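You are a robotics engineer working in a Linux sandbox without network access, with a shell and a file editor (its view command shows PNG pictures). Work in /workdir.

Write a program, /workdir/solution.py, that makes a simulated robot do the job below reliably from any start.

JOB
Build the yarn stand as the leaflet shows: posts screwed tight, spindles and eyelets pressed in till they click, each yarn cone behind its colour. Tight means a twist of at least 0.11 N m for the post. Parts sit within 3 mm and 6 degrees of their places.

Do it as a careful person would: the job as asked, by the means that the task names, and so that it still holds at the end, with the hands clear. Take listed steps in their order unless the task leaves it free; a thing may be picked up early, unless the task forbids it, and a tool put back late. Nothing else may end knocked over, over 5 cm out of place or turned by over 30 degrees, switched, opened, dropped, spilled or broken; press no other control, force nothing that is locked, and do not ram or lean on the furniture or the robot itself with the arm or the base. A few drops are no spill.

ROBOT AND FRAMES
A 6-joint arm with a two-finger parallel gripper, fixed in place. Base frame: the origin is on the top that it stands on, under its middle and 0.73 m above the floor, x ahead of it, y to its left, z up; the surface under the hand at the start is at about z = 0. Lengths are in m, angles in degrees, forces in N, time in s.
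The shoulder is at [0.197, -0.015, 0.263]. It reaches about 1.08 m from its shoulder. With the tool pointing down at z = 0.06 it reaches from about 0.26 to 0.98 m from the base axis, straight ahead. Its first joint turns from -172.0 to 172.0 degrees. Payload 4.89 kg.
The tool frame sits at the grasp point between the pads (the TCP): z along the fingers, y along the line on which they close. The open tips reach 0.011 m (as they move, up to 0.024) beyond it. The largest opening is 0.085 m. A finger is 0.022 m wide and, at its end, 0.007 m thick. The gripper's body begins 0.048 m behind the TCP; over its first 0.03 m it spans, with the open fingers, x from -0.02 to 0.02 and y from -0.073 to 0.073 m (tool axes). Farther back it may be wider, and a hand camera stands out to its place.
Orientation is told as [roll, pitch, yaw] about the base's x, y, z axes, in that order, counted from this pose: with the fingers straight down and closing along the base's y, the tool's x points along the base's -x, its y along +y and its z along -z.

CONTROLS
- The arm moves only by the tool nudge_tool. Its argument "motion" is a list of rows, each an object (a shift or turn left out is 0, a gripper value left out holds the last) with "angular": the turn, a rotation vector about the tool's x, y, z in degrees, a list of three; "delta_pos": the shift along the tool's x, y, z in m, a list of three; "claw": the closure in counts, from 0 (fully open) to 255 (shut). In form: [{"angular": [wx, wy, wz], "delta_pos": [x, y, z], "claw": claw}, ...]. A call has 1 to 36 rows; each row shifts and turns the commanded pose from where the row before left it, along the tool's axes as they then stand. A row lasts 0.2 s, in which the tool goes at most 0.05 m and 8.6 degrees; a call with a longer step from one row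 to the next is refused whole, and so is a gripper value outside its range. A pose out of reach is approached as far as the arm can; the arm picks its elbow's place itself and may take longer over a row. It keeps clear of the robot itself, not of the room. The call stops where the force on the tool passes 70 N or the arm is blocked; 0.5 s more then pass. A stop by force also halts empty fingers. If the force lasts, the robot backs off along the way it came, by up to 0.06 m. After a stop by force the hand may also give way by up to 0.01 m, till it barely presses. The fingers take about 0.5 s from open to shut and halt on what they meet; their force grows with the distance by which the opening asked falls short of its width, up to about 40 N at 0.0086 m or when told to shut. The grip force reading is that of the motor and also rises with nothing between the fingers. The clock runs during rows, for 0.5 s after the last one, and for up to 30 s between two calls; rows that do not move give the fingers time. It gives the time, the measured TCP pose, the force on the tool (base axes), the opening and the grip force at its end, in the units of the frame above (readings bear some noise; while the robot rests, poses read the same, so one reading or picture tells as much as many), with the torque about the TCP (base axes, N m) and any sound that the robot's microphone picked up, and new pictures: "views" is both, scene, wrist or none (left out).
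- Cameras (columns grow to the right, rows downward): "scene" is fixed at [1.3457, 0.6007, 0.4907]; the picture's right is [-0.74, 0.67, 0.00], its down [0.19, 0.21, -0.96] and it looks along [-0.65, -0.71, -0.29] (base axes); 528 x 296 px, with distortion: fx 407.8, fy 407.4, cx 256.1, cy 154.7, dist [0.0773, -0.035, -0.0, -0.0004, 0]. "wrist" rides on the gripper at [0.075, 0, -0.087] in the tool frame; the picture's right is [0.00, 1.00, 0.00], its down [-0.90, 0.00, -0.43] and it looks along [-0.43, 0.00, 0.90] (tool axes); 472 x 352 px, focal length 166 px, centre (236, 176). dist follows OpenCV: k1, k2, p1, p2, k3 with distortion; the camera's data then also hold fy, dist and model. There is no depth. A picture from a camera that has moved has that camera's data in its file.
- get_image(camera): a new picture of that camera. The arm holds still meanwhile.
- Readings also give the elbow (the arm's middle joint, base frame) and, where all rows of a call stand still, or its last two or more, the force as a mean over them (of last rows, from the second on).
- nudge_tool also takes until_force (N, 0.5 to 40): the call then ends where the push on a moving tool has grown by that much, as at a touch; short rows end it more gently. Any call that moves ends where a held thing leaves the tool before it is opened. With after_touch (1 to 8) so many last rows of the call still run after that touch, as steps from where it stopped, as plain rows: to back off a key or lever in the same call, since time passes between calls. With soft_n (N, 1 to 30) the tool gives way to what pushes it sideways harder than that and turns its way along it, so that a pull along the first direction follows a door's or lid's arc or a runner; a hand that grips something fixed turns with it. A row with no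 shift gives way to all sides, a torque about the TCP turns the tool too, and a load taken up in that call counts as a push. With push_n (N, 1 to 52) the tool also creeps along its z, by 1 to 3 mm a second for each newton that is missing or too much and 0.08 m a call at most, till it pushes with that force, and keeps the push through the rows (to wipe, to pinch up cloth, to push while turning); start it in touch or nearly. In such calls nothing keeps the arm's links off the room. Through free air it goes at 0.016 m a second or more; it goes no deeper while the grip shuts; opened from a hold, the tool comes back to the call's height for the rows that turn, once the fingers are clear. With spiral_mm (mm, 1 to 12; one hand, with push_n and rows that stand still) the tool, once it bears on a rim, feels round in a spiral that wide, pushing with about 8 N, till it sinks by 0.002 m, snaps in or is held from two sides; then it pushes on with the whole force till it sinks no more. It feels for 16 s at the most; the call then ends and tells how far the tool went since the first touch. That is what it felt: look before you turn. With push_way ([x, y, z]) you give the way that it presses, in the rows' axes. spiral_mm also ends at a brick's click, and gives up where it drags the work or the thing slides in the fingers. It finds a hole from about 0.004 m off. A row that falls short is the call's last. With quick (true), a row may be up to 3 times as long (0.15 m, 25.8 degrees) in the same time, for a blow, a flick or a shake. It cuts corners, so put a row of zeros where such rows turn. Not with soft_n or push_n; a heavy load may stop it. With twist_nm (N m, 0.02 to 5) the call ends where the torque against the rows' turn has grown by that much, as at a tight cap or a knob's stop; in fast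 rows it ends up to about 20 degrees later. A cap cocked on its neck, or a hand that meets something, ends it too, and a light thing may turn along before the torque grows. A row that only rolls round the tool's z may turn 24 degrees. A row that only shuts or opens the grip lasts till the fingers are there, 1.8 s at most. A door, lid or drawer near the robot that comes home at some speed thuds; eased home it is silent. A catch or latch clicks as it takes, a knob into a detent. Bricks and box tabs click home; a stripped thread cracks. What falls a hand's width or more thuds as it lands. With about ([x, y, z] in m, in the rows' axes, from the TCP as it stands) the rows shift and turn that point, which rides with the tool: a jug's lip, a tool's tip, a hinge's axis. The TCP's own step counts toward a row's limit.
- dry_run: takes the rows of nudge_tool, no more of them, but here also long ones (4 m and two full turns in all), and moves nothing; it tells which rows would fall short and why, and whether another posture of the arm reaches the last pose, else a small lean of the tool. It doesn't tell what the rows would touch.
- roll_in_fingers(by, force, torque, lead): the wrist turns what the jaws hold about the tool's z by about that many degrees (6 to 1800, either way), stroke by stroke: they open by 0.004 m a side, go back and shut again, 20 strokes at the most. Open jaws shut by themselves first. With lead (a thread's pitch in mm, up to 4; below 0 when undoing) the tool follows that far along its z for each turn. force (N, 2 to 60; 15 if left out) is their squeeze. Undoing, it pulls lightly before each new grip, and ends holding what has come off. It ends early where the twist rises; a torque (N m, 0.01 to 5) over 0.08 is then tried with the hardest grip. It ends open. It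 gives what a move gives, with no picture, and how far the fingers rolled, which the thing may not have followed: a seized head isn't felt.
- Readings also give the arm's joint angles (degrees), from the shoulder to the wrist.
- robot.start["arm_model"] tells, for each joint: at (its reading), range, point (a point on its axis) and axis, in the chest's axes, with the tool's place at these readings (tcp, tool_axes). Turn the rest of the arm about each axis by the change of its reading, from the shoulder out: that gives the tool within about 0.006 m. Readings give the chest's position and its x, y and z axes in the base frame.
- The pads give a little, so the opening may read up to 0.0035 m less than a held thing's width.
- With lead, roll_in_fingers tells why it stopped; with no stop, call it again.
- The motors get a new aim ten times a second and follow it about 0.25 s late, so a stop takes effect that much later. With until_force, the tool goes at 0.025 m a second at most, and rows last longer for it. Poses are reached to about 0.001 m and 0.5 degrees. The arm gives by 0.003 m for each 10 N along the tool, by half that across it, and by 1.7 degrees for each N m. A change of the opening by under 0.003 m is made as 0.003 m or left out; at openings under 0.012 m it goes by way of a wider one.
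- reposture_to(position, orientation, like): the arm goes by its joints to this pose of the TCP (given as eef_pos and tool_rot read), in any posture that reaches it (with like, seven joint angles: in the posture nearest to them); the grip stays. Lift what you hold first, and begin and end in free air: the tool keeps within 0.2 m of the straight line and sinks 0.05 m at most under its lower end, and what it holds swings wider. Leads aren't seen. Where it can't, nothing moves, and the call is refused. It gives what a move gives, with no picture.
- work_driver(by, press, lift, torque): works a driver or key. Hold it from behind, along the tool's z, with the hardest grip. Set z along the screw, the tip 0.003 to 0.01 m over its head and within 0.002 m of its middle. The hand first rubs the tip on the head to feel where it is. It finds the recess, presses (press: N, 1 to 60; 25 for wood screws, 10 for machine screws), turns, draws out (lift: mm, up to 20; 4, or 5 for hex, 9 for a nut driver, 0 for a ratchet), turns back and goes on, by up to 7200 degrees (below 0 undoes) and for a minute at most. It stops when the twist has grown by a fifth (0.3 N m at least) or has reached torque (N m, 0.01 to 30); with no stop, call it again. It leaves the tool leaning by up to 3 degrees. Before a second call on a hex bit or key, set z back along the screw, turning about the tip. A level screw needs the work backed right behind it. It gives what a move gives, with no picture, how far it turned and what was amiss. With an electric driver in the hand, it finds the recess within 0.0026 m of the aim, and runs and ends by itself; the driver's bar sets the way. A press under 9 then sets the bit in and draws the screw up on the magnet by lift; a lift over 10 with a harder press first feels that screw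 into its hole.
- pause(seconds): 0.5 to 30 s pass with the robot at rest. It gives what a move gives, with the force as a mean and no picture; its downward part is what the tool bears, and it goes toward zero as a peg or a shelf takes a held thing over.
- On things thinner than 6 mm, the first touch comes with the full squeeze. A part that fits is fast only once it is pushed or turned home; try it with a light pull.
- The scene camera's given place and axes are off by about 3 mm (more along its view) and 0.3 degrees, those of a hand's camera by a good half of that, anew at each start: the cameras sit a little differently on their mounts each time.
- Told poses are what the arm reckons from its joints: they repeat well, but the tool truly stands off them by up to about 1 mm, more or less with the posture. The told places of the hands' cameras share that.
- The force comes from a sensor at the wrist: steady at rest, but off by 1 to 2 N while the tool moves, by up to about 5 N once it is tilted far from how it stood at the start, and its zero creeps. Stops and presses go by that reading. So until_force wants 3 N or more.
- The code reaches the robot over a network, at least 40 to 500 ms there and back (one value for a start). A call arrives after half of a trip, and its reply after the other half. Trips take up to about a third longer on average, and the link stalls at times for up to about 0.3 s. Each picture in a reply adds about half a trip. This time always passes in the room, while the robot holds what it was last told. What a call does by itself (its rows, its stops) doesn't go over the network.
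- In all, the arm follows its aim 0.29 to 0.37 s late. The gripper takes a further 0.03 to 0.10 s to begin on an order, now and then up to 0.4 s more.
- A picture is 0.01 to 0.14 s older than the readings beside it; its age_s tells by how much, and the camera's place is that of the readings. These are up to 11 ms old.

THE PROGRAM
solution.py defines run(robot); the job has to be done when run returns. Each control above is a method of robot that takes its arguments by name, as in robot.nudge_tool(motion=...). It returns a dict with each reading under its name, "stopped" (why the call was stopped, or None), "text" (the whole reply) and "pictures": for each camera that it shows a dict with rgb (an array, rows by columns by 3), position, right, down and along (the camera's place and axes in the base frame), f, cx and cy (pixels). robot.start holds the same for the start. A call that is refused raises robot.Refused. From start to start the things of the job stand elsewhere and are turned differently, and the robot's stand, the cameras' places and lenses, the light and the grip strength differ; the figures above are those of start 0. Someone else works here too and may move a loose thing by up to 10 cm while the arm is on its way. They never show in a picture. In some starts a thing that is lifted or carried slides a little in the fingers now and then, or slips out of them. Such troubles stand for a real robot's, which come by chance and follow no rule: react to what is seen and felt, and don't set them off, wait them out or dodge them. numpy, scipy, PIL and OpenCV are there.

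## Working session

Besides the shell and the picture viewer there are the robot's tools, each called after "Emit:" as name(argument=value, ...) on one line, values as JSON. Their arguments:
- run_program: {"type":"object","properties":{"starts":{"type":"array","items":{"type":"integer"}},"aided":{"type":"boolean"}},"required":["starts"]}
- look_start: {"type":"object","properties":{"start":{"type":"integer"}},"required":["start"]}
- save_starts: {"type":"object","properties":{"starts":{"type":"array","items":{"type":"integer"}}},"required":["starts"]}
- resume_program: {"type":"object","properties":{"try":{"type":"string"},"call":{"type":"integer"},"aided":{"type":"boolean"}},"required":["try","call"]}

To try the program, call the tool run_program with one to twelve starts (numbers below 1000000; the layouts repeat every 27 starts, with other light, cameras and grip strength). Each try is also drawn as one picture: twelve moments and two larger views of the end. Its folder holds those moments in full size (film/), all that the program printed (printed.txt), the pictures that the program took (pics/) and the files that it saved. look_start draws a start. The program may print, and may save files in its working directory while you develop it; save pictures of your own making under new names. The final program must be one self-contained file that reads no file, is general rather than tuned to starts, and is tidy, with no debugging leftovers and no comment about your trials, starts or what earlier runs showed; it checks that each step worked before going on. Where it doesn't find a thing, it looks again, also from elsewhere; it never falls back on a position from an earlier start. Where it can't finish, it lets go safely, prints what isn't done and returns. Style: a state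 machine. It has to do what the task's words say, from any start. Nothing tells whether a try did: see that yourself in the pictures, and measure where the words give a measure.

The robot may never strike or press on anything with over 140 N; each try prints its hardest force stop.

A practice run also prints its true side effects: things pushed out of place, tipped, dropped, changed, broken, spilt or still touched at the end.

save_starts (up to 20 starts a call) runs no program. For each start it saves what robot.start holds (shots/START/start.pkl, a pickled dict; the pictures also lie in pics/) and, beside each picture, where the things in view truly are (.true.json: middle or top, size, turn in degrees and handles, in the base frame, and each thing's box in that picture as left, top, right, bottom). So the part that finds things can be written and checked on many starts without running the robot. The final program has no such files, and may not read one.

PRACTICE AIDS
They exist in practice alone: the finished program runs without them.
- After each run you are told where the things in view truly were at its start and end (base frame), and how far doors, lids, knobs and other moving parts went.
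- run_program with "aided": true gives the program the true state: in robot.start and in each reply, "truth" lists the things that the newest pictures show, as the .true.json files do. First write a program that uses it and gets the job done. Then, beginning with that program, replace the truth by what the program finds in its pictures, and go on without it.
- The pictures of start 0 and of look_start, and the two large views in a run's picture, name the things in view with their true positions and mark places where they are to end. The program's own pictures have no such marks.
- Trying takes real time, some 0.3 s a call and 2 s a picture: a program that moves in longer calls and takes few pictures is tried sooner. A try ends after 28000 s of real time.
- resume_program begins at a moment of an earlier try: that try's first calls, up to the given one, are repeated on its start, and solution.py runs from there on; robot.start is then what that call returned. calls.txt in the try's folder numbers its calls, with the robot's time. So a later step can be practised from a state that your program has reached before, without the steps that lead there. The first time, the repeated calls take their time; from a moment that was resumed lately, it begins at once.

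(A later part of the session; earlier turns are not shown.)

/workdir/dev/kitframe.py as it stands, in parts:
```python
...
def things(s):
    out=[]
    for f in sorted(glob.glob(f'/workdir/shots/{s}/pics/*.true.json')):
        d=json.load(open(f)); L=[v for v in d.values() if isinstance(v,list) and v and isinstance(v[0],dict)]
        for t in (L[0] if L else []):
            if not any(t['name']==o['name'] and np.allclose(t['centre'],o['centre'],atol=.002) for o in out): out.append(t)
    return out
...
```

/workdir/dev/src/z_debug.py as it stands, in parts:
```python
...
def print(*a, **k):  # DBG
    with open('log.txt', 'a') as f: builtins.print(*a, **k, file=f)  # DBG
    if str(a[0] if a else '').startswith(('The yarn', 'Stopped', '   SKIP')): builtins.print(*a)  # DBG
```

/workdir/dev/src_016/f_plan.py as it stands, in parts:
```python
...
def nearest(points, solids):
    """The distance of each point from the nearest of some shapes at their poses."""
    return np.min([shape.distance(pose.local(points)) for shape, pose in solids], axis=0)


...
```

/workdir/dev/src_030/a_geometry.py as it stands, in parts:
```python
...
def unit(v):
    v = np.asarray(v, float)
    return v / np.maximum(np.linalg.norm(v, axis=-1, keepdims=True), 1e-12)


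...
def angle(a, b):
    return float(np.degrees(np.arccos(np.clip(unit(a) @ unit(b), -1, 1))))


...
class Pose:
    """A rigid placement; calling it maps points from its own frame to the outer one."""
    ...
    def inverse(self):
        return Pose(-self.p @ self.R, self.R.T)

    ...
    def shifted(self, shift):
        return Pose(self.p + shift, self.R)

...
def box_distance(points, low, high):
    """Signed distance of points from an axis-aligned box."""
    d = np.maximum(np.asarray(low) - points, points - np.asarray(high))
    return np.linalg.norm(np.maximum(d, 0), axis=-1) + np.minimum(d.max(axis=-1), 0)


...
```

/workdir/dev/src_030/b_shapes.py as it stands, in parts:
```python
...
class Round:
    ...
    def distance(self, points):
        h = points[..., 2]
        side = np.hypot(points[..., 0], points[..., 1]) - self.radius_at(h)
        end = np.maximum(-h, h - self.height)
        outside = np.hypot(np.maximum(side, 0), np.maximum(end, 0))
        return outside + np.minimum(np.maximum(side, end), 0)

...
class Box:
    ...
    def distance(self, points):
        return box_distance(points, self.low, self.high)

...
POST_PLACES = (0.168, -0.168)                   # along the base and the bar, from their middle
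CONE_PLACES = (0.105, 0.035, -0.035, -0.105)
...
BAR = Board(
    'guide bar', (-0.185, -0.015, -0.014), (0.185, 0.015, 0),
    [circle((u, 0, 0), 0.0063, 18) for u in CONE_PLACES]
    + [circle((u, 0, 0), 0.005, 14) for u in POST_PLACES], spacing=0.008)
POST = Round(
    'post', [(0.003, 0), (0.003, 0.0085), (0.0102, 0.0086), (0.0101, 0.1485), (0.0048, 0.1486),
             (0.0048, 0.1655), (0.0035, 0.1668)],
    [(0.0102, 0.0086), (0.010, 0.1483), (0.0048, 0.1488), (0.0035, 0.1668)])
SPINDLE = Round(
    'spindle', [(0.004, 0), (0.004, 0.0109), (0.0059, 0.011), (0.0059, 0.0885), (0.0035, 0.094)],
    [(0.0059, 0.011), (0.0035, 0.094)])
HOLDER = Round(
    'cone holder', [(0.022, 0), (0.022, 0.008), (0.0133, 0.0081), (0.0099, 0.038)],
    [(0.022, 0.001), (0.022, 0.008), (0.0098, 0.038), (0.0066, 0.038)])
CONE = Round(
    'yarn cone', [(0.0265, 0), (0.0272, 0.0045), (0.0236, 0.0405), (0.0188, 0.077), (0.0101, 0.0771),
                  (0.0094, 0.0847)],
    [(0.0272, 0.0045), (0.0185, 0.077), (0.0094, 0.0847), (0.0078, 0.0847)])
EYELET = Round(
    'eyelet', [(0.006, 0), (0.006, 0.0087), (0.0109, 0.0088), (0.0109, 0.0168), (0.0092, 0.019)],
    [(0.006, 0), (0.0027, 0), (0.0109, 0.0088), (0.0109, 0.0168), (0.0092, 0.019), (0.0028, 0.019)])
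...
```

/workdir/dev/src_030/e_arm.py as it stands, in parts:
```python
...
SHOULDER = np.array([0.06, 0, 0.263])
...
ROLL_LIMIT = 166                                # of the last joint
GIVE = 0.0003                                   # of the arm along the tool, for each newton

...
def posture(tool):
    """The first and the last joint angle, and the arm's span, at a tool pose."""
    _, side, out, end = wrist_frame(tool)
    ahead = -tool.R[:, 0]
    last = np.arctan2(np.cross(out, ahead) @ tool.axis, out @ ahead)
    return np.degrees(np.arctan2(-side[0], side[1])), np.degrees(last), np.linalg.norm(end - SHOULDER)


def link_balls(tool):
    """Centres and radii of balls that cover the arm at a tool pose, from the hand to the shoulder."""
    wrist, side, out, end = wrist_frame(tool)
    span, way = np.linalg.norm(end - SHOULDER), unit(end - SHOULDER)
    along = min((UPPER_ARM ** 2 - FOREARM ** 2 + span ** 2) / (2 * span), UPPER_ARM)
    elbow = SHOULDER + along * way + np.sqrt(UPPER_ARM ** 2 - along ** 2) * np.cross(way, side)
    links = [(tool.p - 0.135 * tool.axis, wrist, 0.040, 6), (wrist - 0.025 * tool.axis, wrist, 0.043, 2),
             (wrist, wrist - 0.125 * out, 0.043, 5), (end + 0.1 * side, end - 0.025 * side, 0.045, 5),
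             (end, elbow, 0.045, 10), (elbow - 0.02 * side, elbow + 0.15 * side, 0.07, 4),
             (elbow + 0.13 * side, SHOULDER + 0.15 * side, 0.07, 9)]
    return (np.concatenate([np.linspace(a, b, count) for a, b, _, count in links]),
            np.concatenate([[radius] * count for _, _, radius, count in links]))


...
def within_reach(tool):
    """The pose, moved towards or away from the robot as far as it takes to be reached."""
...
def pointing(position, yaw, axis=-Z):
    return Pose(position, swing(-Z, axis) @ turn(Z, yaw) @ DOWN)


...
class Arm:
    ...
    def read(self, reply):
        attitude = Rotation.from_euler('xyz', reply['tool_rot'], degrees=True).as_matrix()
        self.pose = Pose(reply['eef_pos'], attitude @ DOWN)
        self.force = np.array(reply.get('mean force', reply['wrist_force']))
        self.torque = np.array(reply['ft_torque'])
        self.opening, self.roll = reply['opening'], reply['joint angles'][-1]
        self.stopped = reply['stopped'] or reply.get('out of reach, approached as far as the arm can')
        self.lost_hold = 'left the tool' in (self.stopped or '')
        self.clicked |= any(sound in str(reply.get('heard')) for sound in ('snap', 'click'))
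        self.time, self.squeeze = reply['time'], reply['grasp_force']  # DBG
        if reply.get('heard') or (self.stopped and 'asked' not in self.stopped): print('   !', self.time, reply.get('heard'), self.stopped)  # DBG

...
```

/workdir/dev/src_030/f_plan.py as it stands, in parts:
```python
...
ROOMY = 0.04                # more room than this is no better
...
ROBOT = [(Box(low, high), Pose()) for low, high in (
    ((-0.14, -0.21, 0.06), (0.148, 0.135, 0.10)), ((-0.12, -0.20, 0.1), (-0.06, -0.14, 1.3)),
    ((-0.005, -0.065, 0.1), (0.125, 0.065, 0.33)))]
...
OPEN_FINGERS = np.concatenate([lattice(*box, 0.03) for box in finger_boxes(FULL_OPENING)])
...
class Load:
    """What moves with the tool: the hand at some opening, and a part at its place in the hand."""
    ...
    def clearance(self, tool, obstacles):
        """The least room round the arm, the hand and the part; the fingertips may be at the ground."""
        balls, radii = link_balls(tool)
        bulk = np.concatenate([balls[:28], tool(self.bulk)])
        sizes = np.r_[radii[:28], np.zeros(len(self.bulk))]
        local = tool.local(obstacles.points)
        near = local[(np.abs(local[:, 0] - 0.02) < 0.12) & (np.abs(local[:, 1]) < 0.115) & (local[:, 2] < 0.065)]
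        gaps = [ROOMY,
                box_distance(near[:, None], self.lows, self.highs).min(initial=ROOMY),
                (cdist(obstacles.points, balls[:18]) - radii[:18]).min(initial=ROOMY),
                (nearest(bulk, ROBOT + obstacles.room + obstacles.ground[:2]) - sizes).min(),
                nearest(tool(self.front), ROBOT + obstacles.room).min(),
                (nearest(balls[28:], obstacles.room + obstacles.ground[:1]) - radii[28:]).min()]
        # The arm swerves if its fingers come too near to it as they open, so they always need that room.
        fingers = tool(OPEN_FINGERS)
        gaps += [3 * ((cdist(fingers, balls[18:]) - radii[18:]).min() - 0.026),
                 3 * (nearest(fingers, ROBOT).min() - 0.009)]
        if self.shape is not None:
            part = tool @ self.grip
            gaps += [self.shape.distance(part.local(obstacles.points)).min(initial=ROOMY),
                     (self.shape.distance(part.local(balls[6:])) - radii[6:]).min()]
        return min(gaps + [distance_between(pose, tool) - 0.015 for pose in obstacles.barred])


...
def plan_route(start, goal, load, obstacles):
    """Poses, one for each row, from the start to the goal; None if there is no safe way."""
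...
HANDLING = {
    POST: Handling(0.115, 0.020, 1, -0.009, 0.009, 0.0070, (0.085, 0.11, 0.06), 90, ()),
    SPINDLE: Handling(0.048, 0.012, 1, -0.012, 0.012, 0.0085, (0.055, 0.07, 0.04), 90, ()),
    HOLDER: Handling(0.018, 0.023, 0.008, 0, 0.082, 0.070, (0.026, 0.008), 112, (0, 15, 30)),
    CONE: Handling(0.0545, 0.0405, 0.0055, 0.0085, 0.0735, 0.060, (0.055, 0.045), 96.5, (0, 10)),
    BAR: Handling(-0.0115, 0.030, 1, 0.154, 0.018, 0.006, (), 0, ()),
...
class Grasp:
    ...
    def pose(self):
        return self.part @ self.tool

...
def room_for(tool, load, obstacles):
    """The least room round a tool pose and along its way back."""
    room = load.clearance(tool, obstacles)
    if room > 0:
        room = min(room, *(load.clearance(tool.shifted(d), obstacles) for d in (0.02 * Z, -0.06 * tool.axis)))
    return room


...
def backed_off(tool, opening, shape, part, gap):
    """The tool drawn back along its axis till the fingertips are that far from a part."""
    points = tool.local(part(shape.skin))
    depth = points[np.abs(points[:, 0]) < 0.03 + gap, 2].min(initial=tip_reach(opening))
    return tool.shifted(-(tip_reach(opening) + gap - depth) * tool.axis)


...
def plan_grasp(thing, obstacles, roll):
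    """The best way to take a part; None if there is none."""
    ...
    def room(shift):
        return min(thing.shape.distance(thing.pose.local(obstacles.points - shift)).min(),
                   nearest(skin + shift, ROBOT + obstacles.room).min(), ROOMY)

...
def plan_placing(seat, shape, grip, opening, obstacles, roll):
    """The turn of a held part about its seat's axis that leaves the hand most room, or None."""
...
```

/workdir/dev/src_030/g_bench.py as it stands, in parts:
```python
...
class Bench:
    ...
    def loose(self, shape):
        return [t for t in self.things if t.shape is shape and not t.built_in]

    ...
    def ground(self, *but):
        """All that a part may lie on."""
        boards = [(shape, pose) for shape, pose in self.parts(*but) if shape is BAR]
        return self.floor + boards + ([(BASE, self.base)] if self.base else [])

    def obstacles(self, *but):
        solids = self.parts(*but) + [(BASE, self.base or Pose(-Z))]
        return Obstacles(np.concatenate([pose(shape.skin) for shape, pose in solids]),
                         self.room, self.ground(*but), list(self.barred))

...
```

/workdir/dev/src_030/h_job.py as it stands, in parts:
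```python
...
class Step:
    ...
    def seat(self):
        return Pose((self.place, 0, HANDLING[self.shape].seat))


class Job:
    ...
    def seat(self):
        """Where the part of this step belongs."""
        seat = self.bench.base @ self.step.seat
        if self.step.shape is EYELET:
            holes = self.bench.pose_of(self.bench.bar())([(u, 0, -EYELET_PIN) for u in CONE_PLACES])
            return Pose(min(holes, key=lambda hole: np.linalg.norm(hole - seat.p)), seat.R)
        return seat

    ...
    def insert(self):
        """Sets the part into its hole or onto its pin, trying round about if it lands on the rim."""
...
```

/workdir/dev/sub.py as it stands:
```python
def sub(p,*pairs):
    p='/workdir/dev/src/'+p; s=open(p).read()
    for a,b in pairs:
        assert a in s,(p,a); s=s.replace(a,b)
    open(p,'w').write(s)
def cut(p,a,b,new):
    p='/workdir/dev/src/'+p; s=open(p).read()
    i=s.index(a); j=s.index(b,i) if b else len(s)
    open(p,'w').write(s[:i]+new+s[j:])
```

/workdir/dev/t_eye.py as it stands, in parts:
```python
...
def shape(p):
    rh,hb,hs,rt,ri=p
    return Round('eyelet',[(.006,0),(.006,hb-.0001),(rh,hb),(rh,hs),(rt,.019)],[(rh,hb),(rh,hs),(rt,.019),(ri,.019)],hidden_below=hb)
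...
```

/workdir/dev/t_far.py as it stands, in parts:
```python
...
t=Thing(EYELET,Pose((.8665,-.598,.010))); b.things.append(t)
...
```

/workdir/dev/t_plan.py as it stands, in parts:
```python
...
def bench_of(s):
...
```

```bash
cd /workdir; cut -c1-700 runs/032_start31/printed.txt | head -14
```

```text
{'stopped': None, 'time': 274.6, 'eef_pos': [0.9645, -0.5853, 0.1715], 'tool_rot': [0.5, -59.7, -43.6], 'wrist_force': [-1.5, -0.1, 0.3], 'ft_torque': [0.07, -0.11, 0.2], 'opening': 0.0405, 'grasp_force': 0.0, 'joint angles': [-39.3, 88.9, 0.0, 10.6, 159.1, 93.2, 2.1], 'elbow': [0.3931, -0.264, 0.271], "joints allow a turn about the tool's z of": [170.0, -170.0], 'the forearm leant on something, up to 5 N': '', 'chest position': [0.0, -0.0, 0.2632], 'chest axes': [[1.0, 0.0, 0.0], [0.0, 1.0, 0.0], [0.0, 0.0, 1.0]]}
(0.658, -0.558) s 5 l -60 z -19 lag -0.5 gap -5.1 ball 17 ['the forearm leant on something, up to 5 N'] None
(0.658, -0.558) s 5 l -39 z -48 lag 2.6 gap 5.4 ball 17 ['the forearm leant on something, up to 7 N'] None
(0.658, -0.558) s 5 l -19 z -58 lag 3.0 gap 13.8 ball 17 ['the forearm leant on something, up to 8 N'] None
(0.658, -0.558) s 5 l -2 z -61 lag 2.8 gap 16.4 ball 18 ['the forearm leant on something, up to 9 N'] None
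(0.658, -0.558) s 5 l 21 z -59 lag 4.7 gap 15.8 ball 16 ['the forearm leant on something, up to 15 N'] None
(0.658, -0.558) s 5 l 52 z -38 lag 2.3 gap -3.9 ball 15 ['the forearm leant on something, up to 9 N'] None
(0.658, -0.558) s 5 l 78 z -40 lag 3.7 gap -3.9 ball 14 ['the forearm leant on something, up to 13 N'] None
(0.658, -0.558) s 5 l 112 z -62 lag 0.3 gap 4.0 ball 12 ['the forearm leant on something, up to 5 N'] None
(0.658, -0.558) s 4 l 141 z -61 lag 3.6 gap 1.8 ball 12 ['the forearm leant on something, up to 17 N'] None
(0.658, -0.558) s 30 l -62 z 1 lag 0.9 gap 2.3 ball 17 ['the forearm leant on something, up to 6 N'] None
(0.658, -0.558) s 30 l -40 z -44 lag 4.0 gap 10.5 ball 17 ['the forearm leant on something, up to 15 N'] None
(0.658, -0.558) s 30 l -19 z -57 lag 0.8 gap 19.9 ball 17 ['the forearm leant on something, up to 4 N'] None
(0.658, -0.558) s 30 l -1 z -61 lag 1.6 gap 22.7 ball 18 ['the forearm leant on something, up to 7 N'] None
```

```bash
cd /workdir; cat dev/sub.py; cat dev/t_plan.py; echo ----; cat dev/t_flip.py | head -30; grep -n "link_balls" dev/src/*.py; cp -r dev/src dev/src_030b
```

```text
def sub(p,*pairs):
    p='/workdir/dev/src/'+p; s=open(p).read()
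    for a,b in pairs:
        assert a in s,(p,a); s=s.replace(a,b)
    open(p,'w').write(s)
def cut(p,a,b,new):
    p='/workdir/dev/src/'+p; s=open(p).read()
    i=s.index(a); j=s.index(b,i) if b else len(s)
    open(p,'w').write(s[:i]+new+s[j:])
# offline planner check on the true layouts
from lib import *
from kitframe import frame
import sol
class FakeArm: roll=0
def bench_of(s):
    o,R,T=frame(s); R3=np.eye(3); R3[:2,:2]=R
    b=Bench(FakeArm()); b.base=Pose((*o,0),R3)@Pose((0.005,0,BASE_TOP)); b.furnish()
    at=lambda u,v,z: Pose(b.base((u,v,z-BASE_TOP)))
    b.things=[Thing(POST,at(u,-.108,.0114)) for u in (.08,.15)]+[Thing(SPINDLE,at(u,v,.01)) for u in(-.245,-.305) for v in (.037,.107)]
    b.things+=[Thing(EYELET,at(u,.117,.0102)) for u in (.225,.265,.305,.345)]
    b.things+=[Thing(CONE,at(u,v,.0084)) for u in (.24,.325) for v in (-.06,.04)]
    for t in T:
        if t['name']=='cone holder': b.things.append(Thing(HOLDER,Pose((*t['centre'][:2],max(t['centre'][2]-.019,0)))))
        if t['name']=='guide bar': b.things.append(Thing(BAR,Pose(np.array(t['centre'])+.007*Z,turn(Z,t['yaw']))))
    return b
def room(route,load,ob): return min(load.clearance(p,ob) for p in route)
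if __name__=='__main__':
  for s in map(int,sys.argv[1:]):
    b=bench_of(s); aim=pointing(b.base((0,0,.25)),0); msgs=[]; t0=time.time(); rows=0
    steps=[(POST,u) for u in POST_PLACES]+[(sh,u) for sh in (SPINDLE,HOLDER,CONE) for u in CONE_PLACES]+[(BAR,0)]+[(EYELET,u) for u in CONE_PLACES]
    for sh,u in steps:
        L=sorted(b.loose(sh),key=lambda t:np.linalg.norm(t.pose.p-b.base.p))
        if not L: continue
        th=L[0]; G=plan_grasps(th,b.obstacles(th),posture(aim)[1])
        if not G: msgs.append(f'NOGRASP {sh.name} {b.base.local(th.pose.p).round(3)}'); b.things.remove(th); continue
        g=G[0]; hov=within_reach(backed_off(g.pose,g.opening,sh,th.pose,.2 if sh is BAR else .025))
        r1=plan_route(aim,hov,Load(g.opening),b.obstacles())
        grip=g.tool.inverse(); seat=b.base@Pose((u,0,HANDLING[sh].seat))
        beside=[t for t in b.things if t.built_in and t.shape is not BAR and abs(t.pose.p[0]-u)<.01]
        S=plan_placing(seat,sh,grip,g.opening,b.obstacles(th,*beside),posture(g.pose)[1])
        if not S: msgs.append(f'NOPLACE {sh.name} {u}'); b.things.remove(th); continue
        tool=seat@S[0]@grip.inverse(); goal=within_reach(tool.shifted(max(HANDLING[sh].entry+.03,TRAVEL_FLOOR-seat.p[2])*Z))
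        load=Load(g.width,sh,grip); ob=b.obstacles(th); r2=plan_route(g.pose.shifted(.02*Z),goal,load,ob)
        pv=Load(g.opening).clearance(tool,b.obstacles(th,*beside))
        m=f'{sh.name[:6]} v{g.value*1000:.0f} t{angle(g.pose.axis,-Z):.0f} sp{(g.opening-g.width)*500-1:.0f} pl{pv*1000:.0f}'
        a=room(r1,Load(g.opening),b.obstacles()) if r1 else -1; c=room(r2,load,ob) if r2 else -1
        rows+=len(r1 or [])+len(r2 or [])
        if min(g.value,pv+.003,a,c)<.008 or angle(g.pose.axis,-Z)>8: msgs.append(m+f' r{a*1000:.0f}/{c*1000:.0f}')
        th.pose,th.built_in=b.base.inverse()@seat@S[0],True
        aim=backed_off(tool,g.opening,sh,seat@S[0],.025)
    print(s,f'{time.time()-t0:.0f}s rows {rows}','; '.join(msgs),flush=True)
----
from lib import *
import lib; lib.VERBOSE=True
import kitframe
class A: pass
def bench_for(s):
    o,R=kitframe.frame(s)[:2]; yaw=np.degrees(np.arctan2(R[1,0],R[0,0]))
    b=Bench(A()); b.base=Pose(np.r_[o[:2],BASE_TOP],turn(Z,yaw))@Pose(0.005*X); b.furnish()
    for sh,us in((POST,POST_PLACES),(SPINDLE,CONE_PLACES),(CONE,CONE_PLACES)):
        b.things+=[Thing(sh,Pose((u,0,HANDLING[sh].seat)),built_in=True) for u in us]
    b.things+=[Thing(EYELET,b.floor[0][1]@Pose((u,.117,.01))) for u in(.225,.265,.305,.345)]
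    return b
if __name__=='__main__':
  seen=set()
  for s in range(27):
    try: kitframe.frame(s)
    except Exception: continue
    b=bench_for(s); key=tuple(np.round(b.base.p,2))+(round(b.base.R[0,0],1),round(b.base.R[1,0],1))
    if key in seen: continue
    seen.add(key)
    t=time.time(); grip=next(standing_holds(BAR))[1].inverse()
    plan=plan_laying_out(grip,0.05,b.obstacles(),0)
    if plan is None: print(s,key,None); continue
    pose=plan[1]; P=np.array([posture(pose@t) for t in RAISING+LAYING])
    print(s,np.array(key),b.floor[0][1].local(pose.p),pose.R[:2,0],'roll',P[:,1].min().round(),P[:,1].max().round(),'span',P[:,2].min().round(2),P[:,2].max().round(2),'%.1fs'%(time.time()-t))
  steps=np.array([a.step_to(b) for a,b in zip(RAISING+LAYING,(RAISING+LAYING)[1:])])
  print(np.linalg.norm(steps[:,:3],axis=1).max(),np.degrees(np.linalg.norm(steps[:,3:],axis=1)).max(),[round(Load(.03).lowest(t)+.014,4) for t in (RAISING[0],RAISING[1],LAYING[-1])])
dev/src/e_arm.py:30:def link_balls(tool):
dev/src/f_plan.py:48:        balls, radii = link_balls(tool)
```

```bash
cd /workdir; python - <<'E'
import sys; sys.path.insert(0,'dev')
from sub import *
sub('e_arm.py',
("""    links = [(tool.p - 0.135 * tool.axis, wrist, 0.040, 6), (wrist - 0.025 * tool.axis, wrist, 0.043, 2),
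             (wrist, wrist - 0.125 * out, 0.043, 5), (end + 0.1 * side, end - 0.025 * side, 0.045, 5),
             (end, elbow, 0.045, 10), (elbow - 0.02 * side, elbow + 0.15 * side, 0.07, 4),
             (elbow + 0.13 * side, SHOULDER + 0.15 * side, 0.07, 9)]
""",
"""    links = [(tool.p - 0.135 * tool.axis, wrist, 0.040, 6), (wrist - 0.025 * tool.axis, wrist, 0.043, 2),
             (wrist, wrist - 0.125 * out, 0.045, 5), (end + 0.1 * side, end, 0.043, 5),
             (end + 0.01 * unit(end - elbow), elbow, 0.062, 14), (elbow, elbow + 0.15 * side, 0.07, 4),
             (elbow + 0.13 * side, SHOULDER + 0.15 * side, 0.07, 9)]
"""),
("""GIVE = 0.0003 ""","""FROM_WRIST, FROM_FOREARM, FROM_ELBOW = 6, 18, 32   # where these links begin among the arm's balls
GIVE = 0.0003 """),
("""        self.stopped = reply['stopped'] or reply.get('out of reach, approached as far as the arm can')
""","""        self.stopped = (reply['stopped'] or reply.get('out of reach, approached as far as the arm can')
                        or next((remark for remark in reply if 'leant on' in remark), None))
"""),
("""        if reply.get('heard') or (self.stopped and 'asked' not in self.stopped): print""","""        if 'leant' in reply['text']: print('   LEANT', [k for k in reply if 'leant' in k])  # DBG
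        if reply.get('heard') or (self.stopped and 'asked' not in self.stopped): print"""),
)
cut('f_plan.py',"        balls, radii = link_balls(tool)\n","        if self.shape is not None:\n",
'''        balls, radii = link_balls(tool)
        bulk = np.concatenate([balls[:FROM_ELBOW], tool(self.bulk)])
        sizes = np.r_[radii[:FROM_ELBOW], np.zeros(len(self.bulk))]
        local = tool.local(obstacles.points)
        near = local[(np.abs(local[:, 0] - 0.02) < 0.12) & (np.abs(local[:, 1]) < 0.115) & (local[:, 2] < 0.065)]
        low = balls[:, 2] - radii < obstacles.top + ROOMY
        gaps = [ROOMY,
                box_distance(near[:, None], self.lows, self.highs).min(initial=ROOMY),
                (cdist(obstacles.points, balls[low]) - radii[low]).min(initial=ROOMY),
                (nearest(bulk, ROBOT + obstacles.room + obstacles.ground[:2]) - sizes).min(),
                nearest(tool(self.front), ROBOT + obstacles.room).min(),
                (nearest(balls, obstacles.room + obstacles.ground[:1]) - radii)[FROM_ELBOW:].min()]
        # The arm swerves if its fingers come too near to it as they open, so they always need that room.
        fingers = tool(OPEN_FINGERS)
        from_fingers = cdist(fingers, balls).min(axis=0) - radii
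        gaps += [3 * (from_fingers[FROM_FOREARM:].min() - 0.010), 3 * (from_fingers[FROM_ELBOW:].min() - 0.026),
                 3 * (nearest(fingers, ROBOT).min() - 0.009)]
''')
sub('f_plan.py',("(self.shape.distance(part.local(balls[6:])) - radii[6:]).min()]","(self.shape.distance(part.local(balls)) - radii)[FROM_WRIST:].min()]"),
("        low = balls[:, 2] - radii < obstacles.top + ROOMY\n","        low = balls[:, 2] - radii < obstacles.points[:, 2].max() + ROOMY\n"))
E
python dev/t_far.py | tail -4
cat > dev/t_plan2.py <<'E'
# offline planner check of the whole job on the true layouts
from t_plan import *
def go(s):
    b=bench_of(s); aim=pointing(b.base((0,0,.25)),0); msgs=[]; t0=time.time(); rows=0
    outer=sorted(CONE_PLACES,key=lambda u:-abs(u))
    steps=[(POST,u) for u in POST_PLACES]+[(sh,u) for sh in (SPINDLE,HOLDER) for u in outer]+[(CONE,u) for u in CONE_PLACES]+[(BAR,0)]+[(EYELET,u) for u in CONE_PLACES]
    for sh,u in steps:
        L=sorted(b.loose(sh),key=lambda t:np.linalg.norm(t.pose.p-b.base.p))
        if not L: continue
        th=L[0]; g=plan_grasp(th,b.obstacles(th),posture(aim)[1])
        if not g: msgs.append(f'NOGRASP {sh.name} {b.base.local(th.pose.p).round(3)}'); b.things.remove(th); continue
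        hov=within_reach(backed_off(g.pose,g.opening,sh,th.pose,.2 if sh is BAR else .025))
        r1=plan_route(aim,hov,Load(g.opening),b.obstacles())
        grip=g.tool.inverse(); seat=b.base@Pose((u,0,HANDLING[sh].seat))
        beside=[t for t in b.things if t.built_in and t.shape is not BAR and abs(t.pose.p[0]-u)<.01]
        S=plan_placing(seat,sh,grip,g.opening,b.obstacles(th,*beside),posture(g.pose)[1])
        if not S: msgs.append(f'NOPLACE {sh.name} {u}'); b.things.remove(th); continue
        tool=seat@S@grip.inverse(); goal=within_reach(tool.shifted(max(HANDLING[sh].entry+.035,.1)*Z))
        load=Load(g.width,sh,grip); ob=b.obstacles(th); r2=plan_route(g.pose.shifted(.02*Z),goal,load,ob)
        pv=Load(g.opening).clearance(tool,b.obstacles(th,*beside)); gv=room_for(g.pose,Load(g.opening),ob)
        m=f'{sh.name[:6]} v{g.value*1000:.0f} g{gv*1000:.0f} t{angle(g.pose.axis,-Z):.0f} pl{pv*1000:.0f}'
        a=room(r1,Load(g.opening),b.obstacles()) if r1 else -1; c=room(r2,load,ob) if r2 else -1
        rows+=len(r1 or [])+len(r2 or [])
        if min(gv,pv+.003,a,c)<.005 or angle(g.pose.axis,-Z)>15: msgs.append(m+f' r{a*1000:.0f}/{c*1000:.0f}')
        th.pose,th.built_in=b.base.inverse()@seat@S,True
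        aim=backed_off(tool,g.opening,sh,seat@S,.025)
    print(s,f'{time.time()-t0:.0f}s rows {rows}','; '.join(msgs),flush=True)
for s in map(int,sys.argv[1:]): go(s)
E
cd dev; export OMP_NUM_THREADS=1; (timeout 560 python t_plan2.py $(seq 0 2 26) > /tmp/a.txt 2>&1 &) ; sleep 3; timeout 550 python t_plan2.py $(seq 1 2 26) > /tmp/b.txt 2>&1; sleep 5; sort -n /tmp/a.txt /tmp/b.txt
```

```text
[ 0.5383 -0.4376  0.03  ]
value -0.0070 tilt 24 [-47.844 -35.365   0.81 ] axis [ 0.4006 -0.0706 -0.9135] ball 15 [ 0.6457 -0.562   0.2352] pt [ 0.1667 -0.0032  0.1578] gap 0.0053 room 0.0053
value -0.0070 tilt 24 [-47.844 -35.365   0.81 ] axis [ 0.4006 -0.0706 -0.9135] ball 15 [ 0.6457 -0.562   0.2352] pt [ 0.1667 -0.0032  0.1578] gap 0.0053 room 0.0053
value -0.0102 tilt 24 [-47.844 144.635   0.81 ] axis [ 0.4006 -0.0706 -0.9135] ball 15 [ 0.6457 -0.562   0.2352] pt [ 0.1667 -0.0032  0.1578] gap 0.0053 room 0.0038
0 13s rows 644 
1 13s rows 691 
2 12s rows 621 
3 13s rows 628 yarn c v14 g40 t18 pl36 r30/26
4 18s rows 640 cone h v3 g9 t24 pl11 r17/28; eyelet v-7 g5 t24 pl11 r30/39
5 12s rows 642 yarn c v14 g40 t18 pl36 r30/26
6 13s rows 613 
7 13s rows 604 
8 12s rows 586 
9 13s rows 633 cone h v12 g18 t22 pl12 r17/30
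10 13s rows 613 
11 13s rows 688 
12 12s rows 612 
13 13s rows 602 
14 12s rows 685 
15 12s rows 663 cone h v12 g17 t18 pl15 r19/31
16 12s rows 671 cone h v12 g17 t18 pl15 r19/31; cone h v16 g25 t21 pl12 r17/30
17 12s rows 622 spindl v18 g34 t18 pl29 r29/35; cone h v12 g17 t21 pl12 r18/30
18 11s rows 626 yarn c v14 g40 t18 pl36 r30/26
19 11s rows 629 
20 11s rows 627 cone h v17 g25 t18 pl15 r17/29
21 11s rows 627 
22 12s rows 681 
23 9s rows 532 
24 11s rows 630 cone h v16 g20 t18 pl15 r18/29; yarn c v14 g40 t18 pl36 r30/26
25 17s rows 673 yarn c v15 g40 t18 pl31 r27/26; guide  v-4 g3 t0 pl40 r40/32
```

```bash
cd /workdir/dev; export OMP_NUM_THREADS=1; tail -2 /tmp/a.txt; cat t_fplan.py | head -50; python t_flip.py 2>&1 | grep -v "lay out" | cut -c1-150
```

```text
24 11s rows 630 cone h v16 g20 t18 pl15 r18/29; yarn c v14 g40 t18 pl36 r30/26
26 12s rows 677 cone h v17 g23 t18 pl20 r17/27
from dropdata import *
import os
from multiprocessing import Pool
def one(f):
    n=f.split('start')[1].replace('/drop','.')[:-4]
    if not os.path.exists('/tmp/fit_%s.pkl'%n) or (sys.argv[1:] and n not in sys.argv): return
    d,shape,views,b=load(f); p,R,q=ld('/tmp/fit_%s.pkl'%n)
    th=Thing(shape,Pose(p,R),d['colour'])
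    if q<.55 or not has_fallen(th.pose): return
    t=time.time(); b.things=[x for x in b.things if x.shape is not POST or shape is POST]; ob=b.obstacles(); g=plan_grasp(th,ob,0); out='%s %s lean %3.0f '%(n.ljust(6),shape.name[:9].ljust(9),angle(th.pose.axis,Z))
    if g is None: return print(out+'NO GRASP',flush=True)
    out+='val %.3f toollean %2.0f rel %3.0f pinch %.3f w %.3f op %.3f room %.3f'%(g.value,angle(g.pose.axis,-Z),np.degrees(np.arctan2(-g.tool.axis[0],-g.tool.axis[2])),g.pinch,g.width,g.opening,Load(g.opening).clearance(g.pose,ob))
    grip=g.tool.inverse()
    if HANDLING[shape].standing or not g.can_stand:
        pose=plan_setting_down(th,grip,g.opening,ob,0)
        out+=' -> '+('NONE' if pose is None else 'lean %.0f toollean %.0f'%(angle(pose.axis,Z),angle((pose@g.tool).axis,-Z)))
    else:
        for u in (POST_PLACES if shape is POST else CONE_PLACES):
            seat=b.base@Pose((u,0,HANDLING[shape].seat)); sp=plan_placing(seat,shape,grip,g.opening,ob,0)
            out+=' '+('NONE' if sp is None else '%.3f'%Load(g.opening).clearance(seat@sp@g.tool,ob))
    print(out,'%.0fs'%(time.time()-t),flush=True)
with Pool(2) as P: P.map(one,FILES,1)
0 [ 0.54 -0.33  0.03  1.    0.  ] [-0.     0.26   0.014] [0.9511 0.309 ] roll -61.0 -20.0 span 0.22 0.7 2.1s
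1 [ 0.64 -0.28  0.03  1.    0.  ] [-0.1    0.32   0.014] [ 0.9511 -0.309 ] roll 3.0 10.0 span 0.21 0.7 2.0s
2 [ 0.59 -0.33  0.03  1.    0.  ] [-0.05   0.26   0.014] [0.9511 0.309 ] roll -61.0 -20.0 span 0.22 0.7 2.1s
3 [ 0.64 -0.33  0.03  1.   -0.  ] [-0.1    0.26   0.014] [0.9511 0.309 ] roll -61.0 -20.0 span 0.22 0.7 2.1s
4 [ 0.54 -0.44  0.03  0.7  -0.7 ] [-0.3    0.32   0.014] [ 0.7071 -0.7071] roll 13.0 43.0 span 0.27 0.67 3.7s
7 [ 0.59 -0.28  0.03  1.   -0.  ] [-0.05   0.32   0.014] [ 0.9511 -0.309 ] roll 3.0 10.0 span 0.21 0.7 1.9s
9 [ 0.54 -0.28  0.03  1.    0.  ] [-0.     0.32   0.014] [ 0.9511 -0.309 ] roll 3.0 10.0 span 0.21 0.7 1.9s
17 [0.58 0.11 0.03 0.7  0.7 ] [0.05  0.32  0.014] [0.891 0.454] roll 3.0 10.0 span 0.23 0.72 1.9s
23 [ 0.49 -0.33  0.03  1.    0.  ] [0.05  0.26  0.014] [0.9511 0.309 ] roll -61.0 -20.0 span 0.22 0.7 2.1s
0.03289725144902957 5.000000000000007 [np.float64(0.0015), np.float64(0.0339), np.float64(0.0304)]
```

```bash
cd /workdir/dev; export OMP_NUM_THREADS=1; ls /tmp/fit_*.pkl | wc -l; timeout 270 python t_fplan.py 2>&1 | sort > /tmp/new.txt; mv src src_new; cp -r src_030b src; timeout 270 python t_fplan.py 2>&1 | sort > /tmp/old.txt; python t_plan2.py 25; rm -r src; mv src_new src; wc -l /tmp/old.txt /tmp/new.txt; diff <(sed 's/ [0-9]*s$//' /tmp/old.txt) <(sed 's/ [0-9]*s$//' /tmp/new.txt) | grep '^[<>]' | cut -c1-170 | sort -k2,2 -s
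```

```text
38
25 17s rows 647 yarn c v14 g40 t18 pl36 r30/26; guide  v-4 g3 t0 pl40 r40/31
  32 /tmp/old.txt
  32 /tmp/new.txt
  64 total
< 10.04  cone hold lean 112 val -0.013 toollean 10 rel 102 pinch 0.008 w 0.044 op 0.064 room 0.010 -> lean 112 toollean 10
> 10.04  cone hold lean 112 val -0.013 toollean  2 rel 110 pinch 0.008 w 0.044 op 0.055 room 0.015 -> lean 112 toollean 2
< 14.05  cone hold lean 112 val -0.001 toollean 10 rel -102 pinch 0.008 w 0.044 op 0.064 room 0.026 -> lean 112 toollean 10
> 14.05  cone hold lean 112 val -0.002 toollean 10 rel -102 pinch 0.008 w 0.044 op 0.064 room 0.025 -> lean 112 toollean 10
< 23.03  post      lean  88 val 0.004 toollean 26 rel -62 pinch 0.110 w 0.020 op 0.040 room 0.008 0.040 0.028
> 23.03  post      lean  88 val 0.004 toollean 26 rel -62 pinch 0.110 w 0.020 op 0.040 room 0.008 0.040 0.040
< 6.10   spindle   lean 103 val -0.002 toollean  7 rel 110 pinch 0.070 w 0.012 op 0.032 room 0.027 -> lean 90 toollean 20
> 6.10   spindle   lean 103 val -0.002 toollean 15 rel 118 pinch 0.070 w 0.012 op 0.032 room 0.034 -> lean 90 toollean 28
< 6.11   spindle   lean  99 val 0.021 toollean 37 rel -62 pinch 0.054 w 0.012 op 0.032 room 0.036 0.021 0.021 0.017 0.020
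> 6.11   spindle   lean  99 val 0.021 toollean 37 rel -62 pinch 0.054 w 0.012 op 0.032 room 0.036 0.021 0.016 0.016 0.020
< 6.12   spindle   lean 103 val 0.006 toollean 49 rel -54 pinch 0.069 w 0.012 op 0.032 room 0.010 0.039 0.040 0.040 0.029
> 6.12   spindle   lean 103 val 0.003 toollean 41 rel  62 pinch 0.069 w 0.012 op 0.032 room 0.007 0.040 0.040 0.040 0.040
< 6.13   spindle   lean  92 val 0.021 toollean 38 rel -54 pinch 0.055 w 0.012 op 0.032 room 0.036 0.034 0.030 0.034 0.035
> 6.13   spindle   lean  92 val 0.020 toollean 38 rel -54 pinch 0.055 w 0.012 op 0.032 room 0.036 0.034 0.030 0.030 0.035
```

```bash
cd /workdir; python dev/build.py --final; awk 'length>118{print FILENAME": "FNR": "$0}' solution.py; cat dev/src/c_vision.py | grep -v '# DBG$'
```

```text
solution.py: 848:                 for rise in (0, 0.010, 0.020, -0.009) + (0.04,) * (shape is CONE) for R in turns), key=lambda f: f[1])[0]
solution.py: 1589:         if kit.local(pose(lane))[:, 1].max() > TABLE_FRONT or ground_height(pose(lane), obstacles.ground).max() > 0.002:
solution.py: 1596:             options += [(room + 0.2 * min(spare, 0.1) + merit(held @ grip.inverse(), load, obstacles, roll), held, pose)
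# ---------------------------------------------------------------- pictures

OPPONENT = np.array([[0.33, 0.34, 0.33], [1.1, -1.1, 0], [0.45, 0.45, -0.9]], np.float32)


class Camera:
    """The hand camera, and how it truly sits against the place that is told for it."""

    def __init__(self):
        self.error = Pose()
        self.gains = None

    def balance(self, rgb):
        """Takes the colour cast out, as judged from the bright, plain parts of the first view."""
        if self.gains is None:
            pixels = rgb.reshape(-1, 3).astype(np.float32)
            top, low = pixels.max(axis=1), pixels.min(axis=1)
            plain = pixels[(low > 90) & (top < 245) & (top < 1.3 * low)]
            grey = np.median(plain / plain.mean(axis=1, keepdims=True), axis=0) if len(plain) else 1
            self.gains = np.float32(1 / grey)
        return rgb.astype(np.float32) * self.gains


class View:
    """One picture of the hand camera."""

    def __init__(self, picture, opening, camera):
        self.camera, self.opening = camera, opening
        axes = np.array([picture['right'], picture['down'], picture['along']], float).T
        self.told = Pose(picture['position'], Rotation.from_matrix(axes).as_matrix())
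        self.tool = self.told @ CAMERA_MOUNT.inverse()
        self.focal, self.centre = picture['f'], np.array([picture['cx'], picture['cy']]) - 0.5
        self.rgb = camera.balance(picture['rgb'])
        self.size = np.array(self.rgb.shape[1::-1])
        self.contrast = cv2.GaussianBlur(self.rgb, (0, 0), 0.6) @ OPPONENT.T
        self.gain = np.ones_like(self.rgb[..., 0])
        self.free = self.free_of_hand()
        self.colours = colour_classes(cv2.GaussianBlur(self.rgb, (0, 0), 0.6))

    @property
    def pose(self):
        return self.told @ self.camera.error

    def project(self, points, pose=None):
        q = (pose or self.pose).local(points)
        return self.focal * q[..., :2] / np.maximum(q[..., 2:], 1e-3) + self.centre

    def free_of_hand(self):
        mask = np.ones(self.rgb.shape[:2], np.uint8)
        eye = CAMERA_MOUNT @ self.camera.error
        for box in BODY_BOXES[:1] + finger_boxes(self.opening):
            corners = np.round(self.project(lattice(*box), eye)).astype(np.int32)
            cv2.fillConvexPoly(mask, cv2.convexHull(corners), 0)
        mask[[0, 1, -2, -1], :] = mask[:, [0, 1, -2, -1]] = 0
        return cv2.erode(mask, np.ones((3, 3), np.uint8)).astype(np.float32)

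    @staticmethod
    def sample(image, pixels):
        """Values of an image at pixels of any array shape; zero outside."""
        flat = np.clip(pixels.reshape(-1, 2), -9, 9999).astype(np.float32)
        rows = np.pad(flat, ((0, 1024 - len(flat) % 1024), (0, 0))).reshape(-1, 1024, 2)
        values = cv2.remap(image, rows, None, cv2.INTER_LINEAR)
        depth = image.shape[2:]
        return values.reshape((-1,) + depth)[:len(flat)].reshape(pixels.shape[:-1] + depth)

    def sees(self, points):
        return self.sample(self.free, self.project(points)) > 0.5

    def leave_out(self, solids):
        """Takes the pixels that these parts cover out of account; not the bar, as parts may lie on it."""
        for shape, pose in solids:
            points = pose(shape.skin)
            corners = np.round(self.project(points[self.pose.local(points)[:, 2] > 0.02])).astype(np.int32)
            if len(corners) and shape is not BAR:
                cv2.fillConvexPoly(self.free, cv2.convexHull(corners), 0)

    def compare(self, earlier, moves):
        """Keeps only what is new since an earlier picture from the same place.

        moves lead back from where things are now to where they were then.
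        """
        rays = np.array([(x, y, 1) for x in (-0.6, 0.6) for y in (-0.4, 0.4)]) @ self.pose.R.T
        corners = self.pose.p + rays * (RACK_TOP - self.pose.p[2]) / rays[:, 2:]
        now, then = (np.dstack([np.log(cv2.GaussianBlur(v.rgb, (0, 0), 0.8) + 25), v.steepness])
                     for v in (self, earlier))
        cross = cv2.getStructuringElement(cv2.MORPH_CROSS, (3, 3))
        change, rise = np.inf, np.inf
        for move in moves:
            warp = cv2.getPerspectiveTransform(np.float32(earlier.project(move(corners))),
                                               np.float32(self.project(corners)))
            before = cv2.warpPerspective(then, warp, tuple(self.size), borderMode=cv2.BORDER_REPLICATE)
            before[..., :3] += np.median((now - before)[self.free > 0, :3], axis=0)
            low, high = cv2.erode(before, cross), cv2.dilate(before, cross)
            change = np.minimum(change, np.abs(now - np.clip(now, low, high))[..., :3].max(axis=-1))
            rise = np.minimum(rise, np.maximum(now[..., 3] - 1.1 * high[..., 3], 0))
        self.colours['new'] = ramp(cv2.dilate(change, cross), 0.025, 0.07)
        self.gradients *= (3 * rise / (now[..., 3] + 1e-4))[..., None] ** 2

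    def stress_faint_edges(self):
        """Makes more of edges where the picture is plain, so that a white part shows on a white table."""
        grain = cv2.medianBlur(np.uint8(np.clip(2000 * self.steepness, 1, 255)), 81) / np.float32(2000)
        self.gain = np.clip(0.035 / grain, 1, 3)
        self.gradients *= self.gain[..., None] ** 2

    @cached_property
    def gradients(self):
        """The products xx, xy and yy of the relative contrast gradient at each pixel."""
        level = cv2.GaussianBlur(self.contrast[..., 0], (0, 0), 2)[..., None] + 40
        gy, gx = (2 * g / level for g in np.gradient(self.contrast, axis=(0, 1)))
        products = np.stack([(gx * gx).sum(-1), (gx * gy).sum(-1), (gy * gy).sum(-1)], axis=-1)
        return cv2.GaussianBlur(products, (0, 0), 0.6)

    @property
    def steepness(self):
        return np.sqrt(self.gradients[..., 0] + self.gradients[..., 2])

    def slopes(self, points, tangents):
        """How fast the picture changes across and along a tangent at each point, and whether it is seen."""
        pixels = self.project(points)
        tx, ty = np.moveaxis(unit(self.project(points + 1e-3 * tangents) - pixels), -1, 0)
        xx, xy, yy = np.moveaxis(self.sample(self.gradients, pixels), -1, 0)
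        along = np.maximum(xx * tx * tx + 2 * xy * tx * ty + yy * ty * ty, 0)
        return np.sqrt(np.maximum(xx + yy - along, 0)), np.sqrt(along), self.sample(self.free, pixels)

    def edge_strength(self, points, tangents):
        """How clearly an edge runs through each point along its tangent, and whether it is seen."""
        across, along, seen = self.slopes(points, tangents)
        return seen * ramp(across - along, 0.01, 0.16), seen


def colour_classes(rgb):
    """For each pixel, how much it looks like the kit's materials, from 0 to 1."""
    r, g, b = np.moveaxis(np.log(rgb + 6), -1, 0)
    warm, deep = r - g, g - b
    return {
        'new': np.ones_like(warm),
        'green': ramp(warm, -0.12, -0.30) * ramp(deep, -0.02, 0.06),
        'wood': ramp(warm, 0.16, 0.28) * ramp(warm, 1.05, 0.85) * ramp(deep - warm, 0.2, 0.0)
        * ramp(deep, -0.04, 0.06),
        'tan': ramp(warm, 0.01, 0.06) * ramp(deep - warm, -0.03, 0.03) * ramp(deep, 0.05, 0.12)
        * ramp(deep, 0.85, 0.62),
        'white': ramp(np.hypot(warm, deep), 0.26, 0.14) * ramp(rgb.mean(axis=-1), 70, 120),
        'metal': ramp(np.hypot(warm, deep), 0.20, 0.08) * ramp(rgb.mean(axis=-1), 50, 90),
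        'red': ramp(warm, 0.7, 0.95) * ramp(deep, 0.2, 0.05),
        'yellow': ramp(deep, 0.55, 0.8) * ramp(warm, 0.6, 0.4),
        'black': ramp(rgb.mean(axis=-1), 80, 55) * ramp(np.hypot(warm, deep), 0.5, 0.3),
    }


def yarn_colour(views, points):
    """The name of the colour that the views show at these points."""
    pixels = np.concatenate([v.sample(v.rgb, v.project(points))[v.sees(points)] for v in views])
    if not len(pixels):
        return ''
    r, g, b = np.median(pixels, axis=0) + 6
    if max(r / g, g / b) > 1.5:
        return 'red' if r / g > g / b else 'yellow'
    return 'white' if g > 92 else 'black'


def rim_shades(view, bar):
    """How light the far wall of each hole of the bar is, against the wood beyond it, where it shows aslant."""
    shades = []
    for hole in bar(np.outer(CONE_PLACES, X)):
        ray = hole - view.pose.p
        side = unit(np.cross(bar.axis, ray))
        points = (hole + np.outer([0.004, 0.0085], np.cross(side, bar.axis))[:, None]
                  + np.outer([-0.0015, 0, 0.0015], side))
        if 32 < angle(-ray, bar.axis) < 58 and np.linalg.norm(ray) < 0.24 and view.sees(points).all():
            wall, wood = view.sample(view.rgb[..., 0], view.project(points)).mean(axis=1) + 10
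            shades.append(wall / wood)
    return tuple(shades)


def colour_of(views, shape, pose):
    """The colour of a yarn cone; other parts have none that matters."""
    return yarn_colour(views, pose(circle(0.077 * Z, 0.0145, 12)[0])) if shape is CONE else ''


# ---------------------------------------------------------------- fitting shapes to edges

class EdgeMatch:
    """The edges that a view shows near those of a shape at a pose."""

    def __init__(self, view, shape, pose, others, reach):
        self.view = view
        eye = view.pose.p
        self.points, tangents = shape.edges(pose.local(eye))
        world = pose(self.points)
        shows = view.sees(world)
        in_picture = shows.sum()
        for other, other_pose in others:
            shows[shows] = ~other.blocks(other_pose.local(world[shows]), other_pose.local(eye))
        self.hidden = in_picture - shows.sum()
        self.points, world = self.points[shows], world[shows]
        pixels = view.project(world)
        along = unit(view.project(world + 1e-4 * tangents[shows] @ pose.R.T) - pixels)
        self.normals = along[:, ::-1] * [1, -1]

        offsets = np.arange(-reach - 1, reach + 1.01, 0.5)
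        across = pixels[:, None] + offsets[:, None] * self.normals[:, None]
        profile = sum(view.sample(view.contrast, across + s * along[:, None]) for s in (-1, 0, 1)) / 3
        level = (profile[..., 0].mean(axis=1) + 40) / np.maximum(view.sample(view.gain, pixels), 1)
        slope = np.linalg.norm(profile[:, 2:] - profile[:, :-2], axis=-1) / level[:, None]
        offsets = offsets[1:-1]
        left, middle, right = slope[:, :-2], slope[:, 1:-1], slope[:, 2:]
        peaks = np.where((middle >= left) & (middle > right), np.sqrt(middle), 0)
        best = np.argmax(peaks * np.exp(-0.5 * (offsets[1:-1] / (0.8 * reach)) ** 2), axis=1)
        pick = np.arange(len(best)), best
        bend = np.minimum(left[pick] - 2 * middle[pick] + right[pick], -1e-6)
        self.offsets = offsets[best + 1] + np.clip(0.25 * (left[pick] - right[pick]) / bend, -0.3, 0.3)
        self.weights = ramp(peaks[pick] ** 2, 0.015, 0.07)
        self.targets = pixels + self.offsets[:, None] * self.normals

    def misses(self, pose, camera_error=None):
        """Distances in pixels between the shape's edges at that pose and the matched ones."""
        eye = self.view.told @ (camera_error or self.view.camera.error)
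        return np.sum((self.view.project(pose(self.points), eye) - self.targets) * self.normals, axis=1)


def robust_step(misses, weights, start, spread, scale):
    """Minimises the robust sum of misses(x) with a Gaussian prior of that spread about zero."""
    x = np.array(start, float)
    free = np.flatnonzero(spread > 0)
    probe = 1e-5 * np.eye(len(x))[free]
    error = misses(x)
    slopes = np.stack([(misses(x + d) - error) / 1e-5 for d in probe], axis=1) * spread[free]
    change = np.zeros(len(free))
    for _ in range(5):
        w = weights * np.maximum(1 - ((error + slopes @ change) / scale) ** 2, 0) ** 2
        change = np.linalg.solve(slopes.T @ (w[:, None] * slopes) + np.eye(len(free)),
                                 -slopes.T @ (w * error) - x[free] / spread[free])
    x[free] += change * spread[free]
    return x


def agreement(matches, doubt=0.0):
    """The share of the model's edges that lie on an edge in the pictures; hidden ones count by doubt."""
    hits = np.concatenate([m.weights * ramp(np.abs(m.offsets), 1.2, 0.4) for m in matches])
    return float(hits.sum() / (len(hits) + 8 + doubt * sum(m.hidden for m in matches)))


def proof(views, shape, pose, others):
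    """How surely the views show a shape at a pose."""
    return agreement([EdgeMatch(v, shape, pose, others, 1.5) for v in views], 0.4)


def fit(views, shape, prior, spread, others=(), reaches=(4, 3, 2, 1.5, 1.5), pivot=0.0, start=None):
    """Moves a shape onto the edges in the views. Gives its pose and the agreement, 0 to 1.

    spread tells how far it may be from the prior: along its x, y, z, and about them in degrees,
    turning about the point at the height pivot. others are shapes and poses that may hide it.
    """
    spread = np.r_[spread[:3], np.radians(spread[3:])]
    hinge, back = prior @ Pose(pivot * Z), Pose(-pivot * Z)
    x = np.zeros(6) if start is None else np.r_[start[:3], np.radians(start[3:])]
    for reach in reaches:
        matches = [EdgeMatch(v, shape, hinge.stepped(x) @ back, others, reach) for v in views]
        x = robust_step(lambda y: np.concatenate([m.misses(hinge.stepped(y) @ back) for m in matches]),
                        np.concatenate([m.weights for m in matches]), x, spread, 0.9 * reach)
    pose = hinge.stepped(x) @ back
    return pose, agreement([EdgeMatch(v, shape, pose, others, 1.5) for v in views])


def calibrate(camera, views, base):
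    """Finds the camera's mounting error together with the base's pose, from views all round it."""
    spread = np.r_[[0.003] * 3, np.radians([0.3] * 3), 0.01, 0.01, 0.0005, np.radians([0.1, 0.1, 3])]
    x = np.r_[Pose().step_to(camera.error), np.zeros(6)]
    for reach in (5, 4, 3, 2, 1.5, 1.5, 1.2):
        matches = [EdgeMatch(v, BASE, base.stepped(x[6:]), (), reach) for v in views]
        x = robust_step(
            lambda y: np.concatenate([m.misses(base.stepped(y[6:]), Pose().stepped(y[:6]))
                                      for m in matches]),
            np.concatenate([m.weights for m in matches]), x, spread, 0.9 * reach)
        camera.error = Pose().stepped(x[:6])
    base = base.stepped(x[6:])
    return base, agreement([EdgeMatch(v, BASE, base, (), 1.5) for v in views])
```

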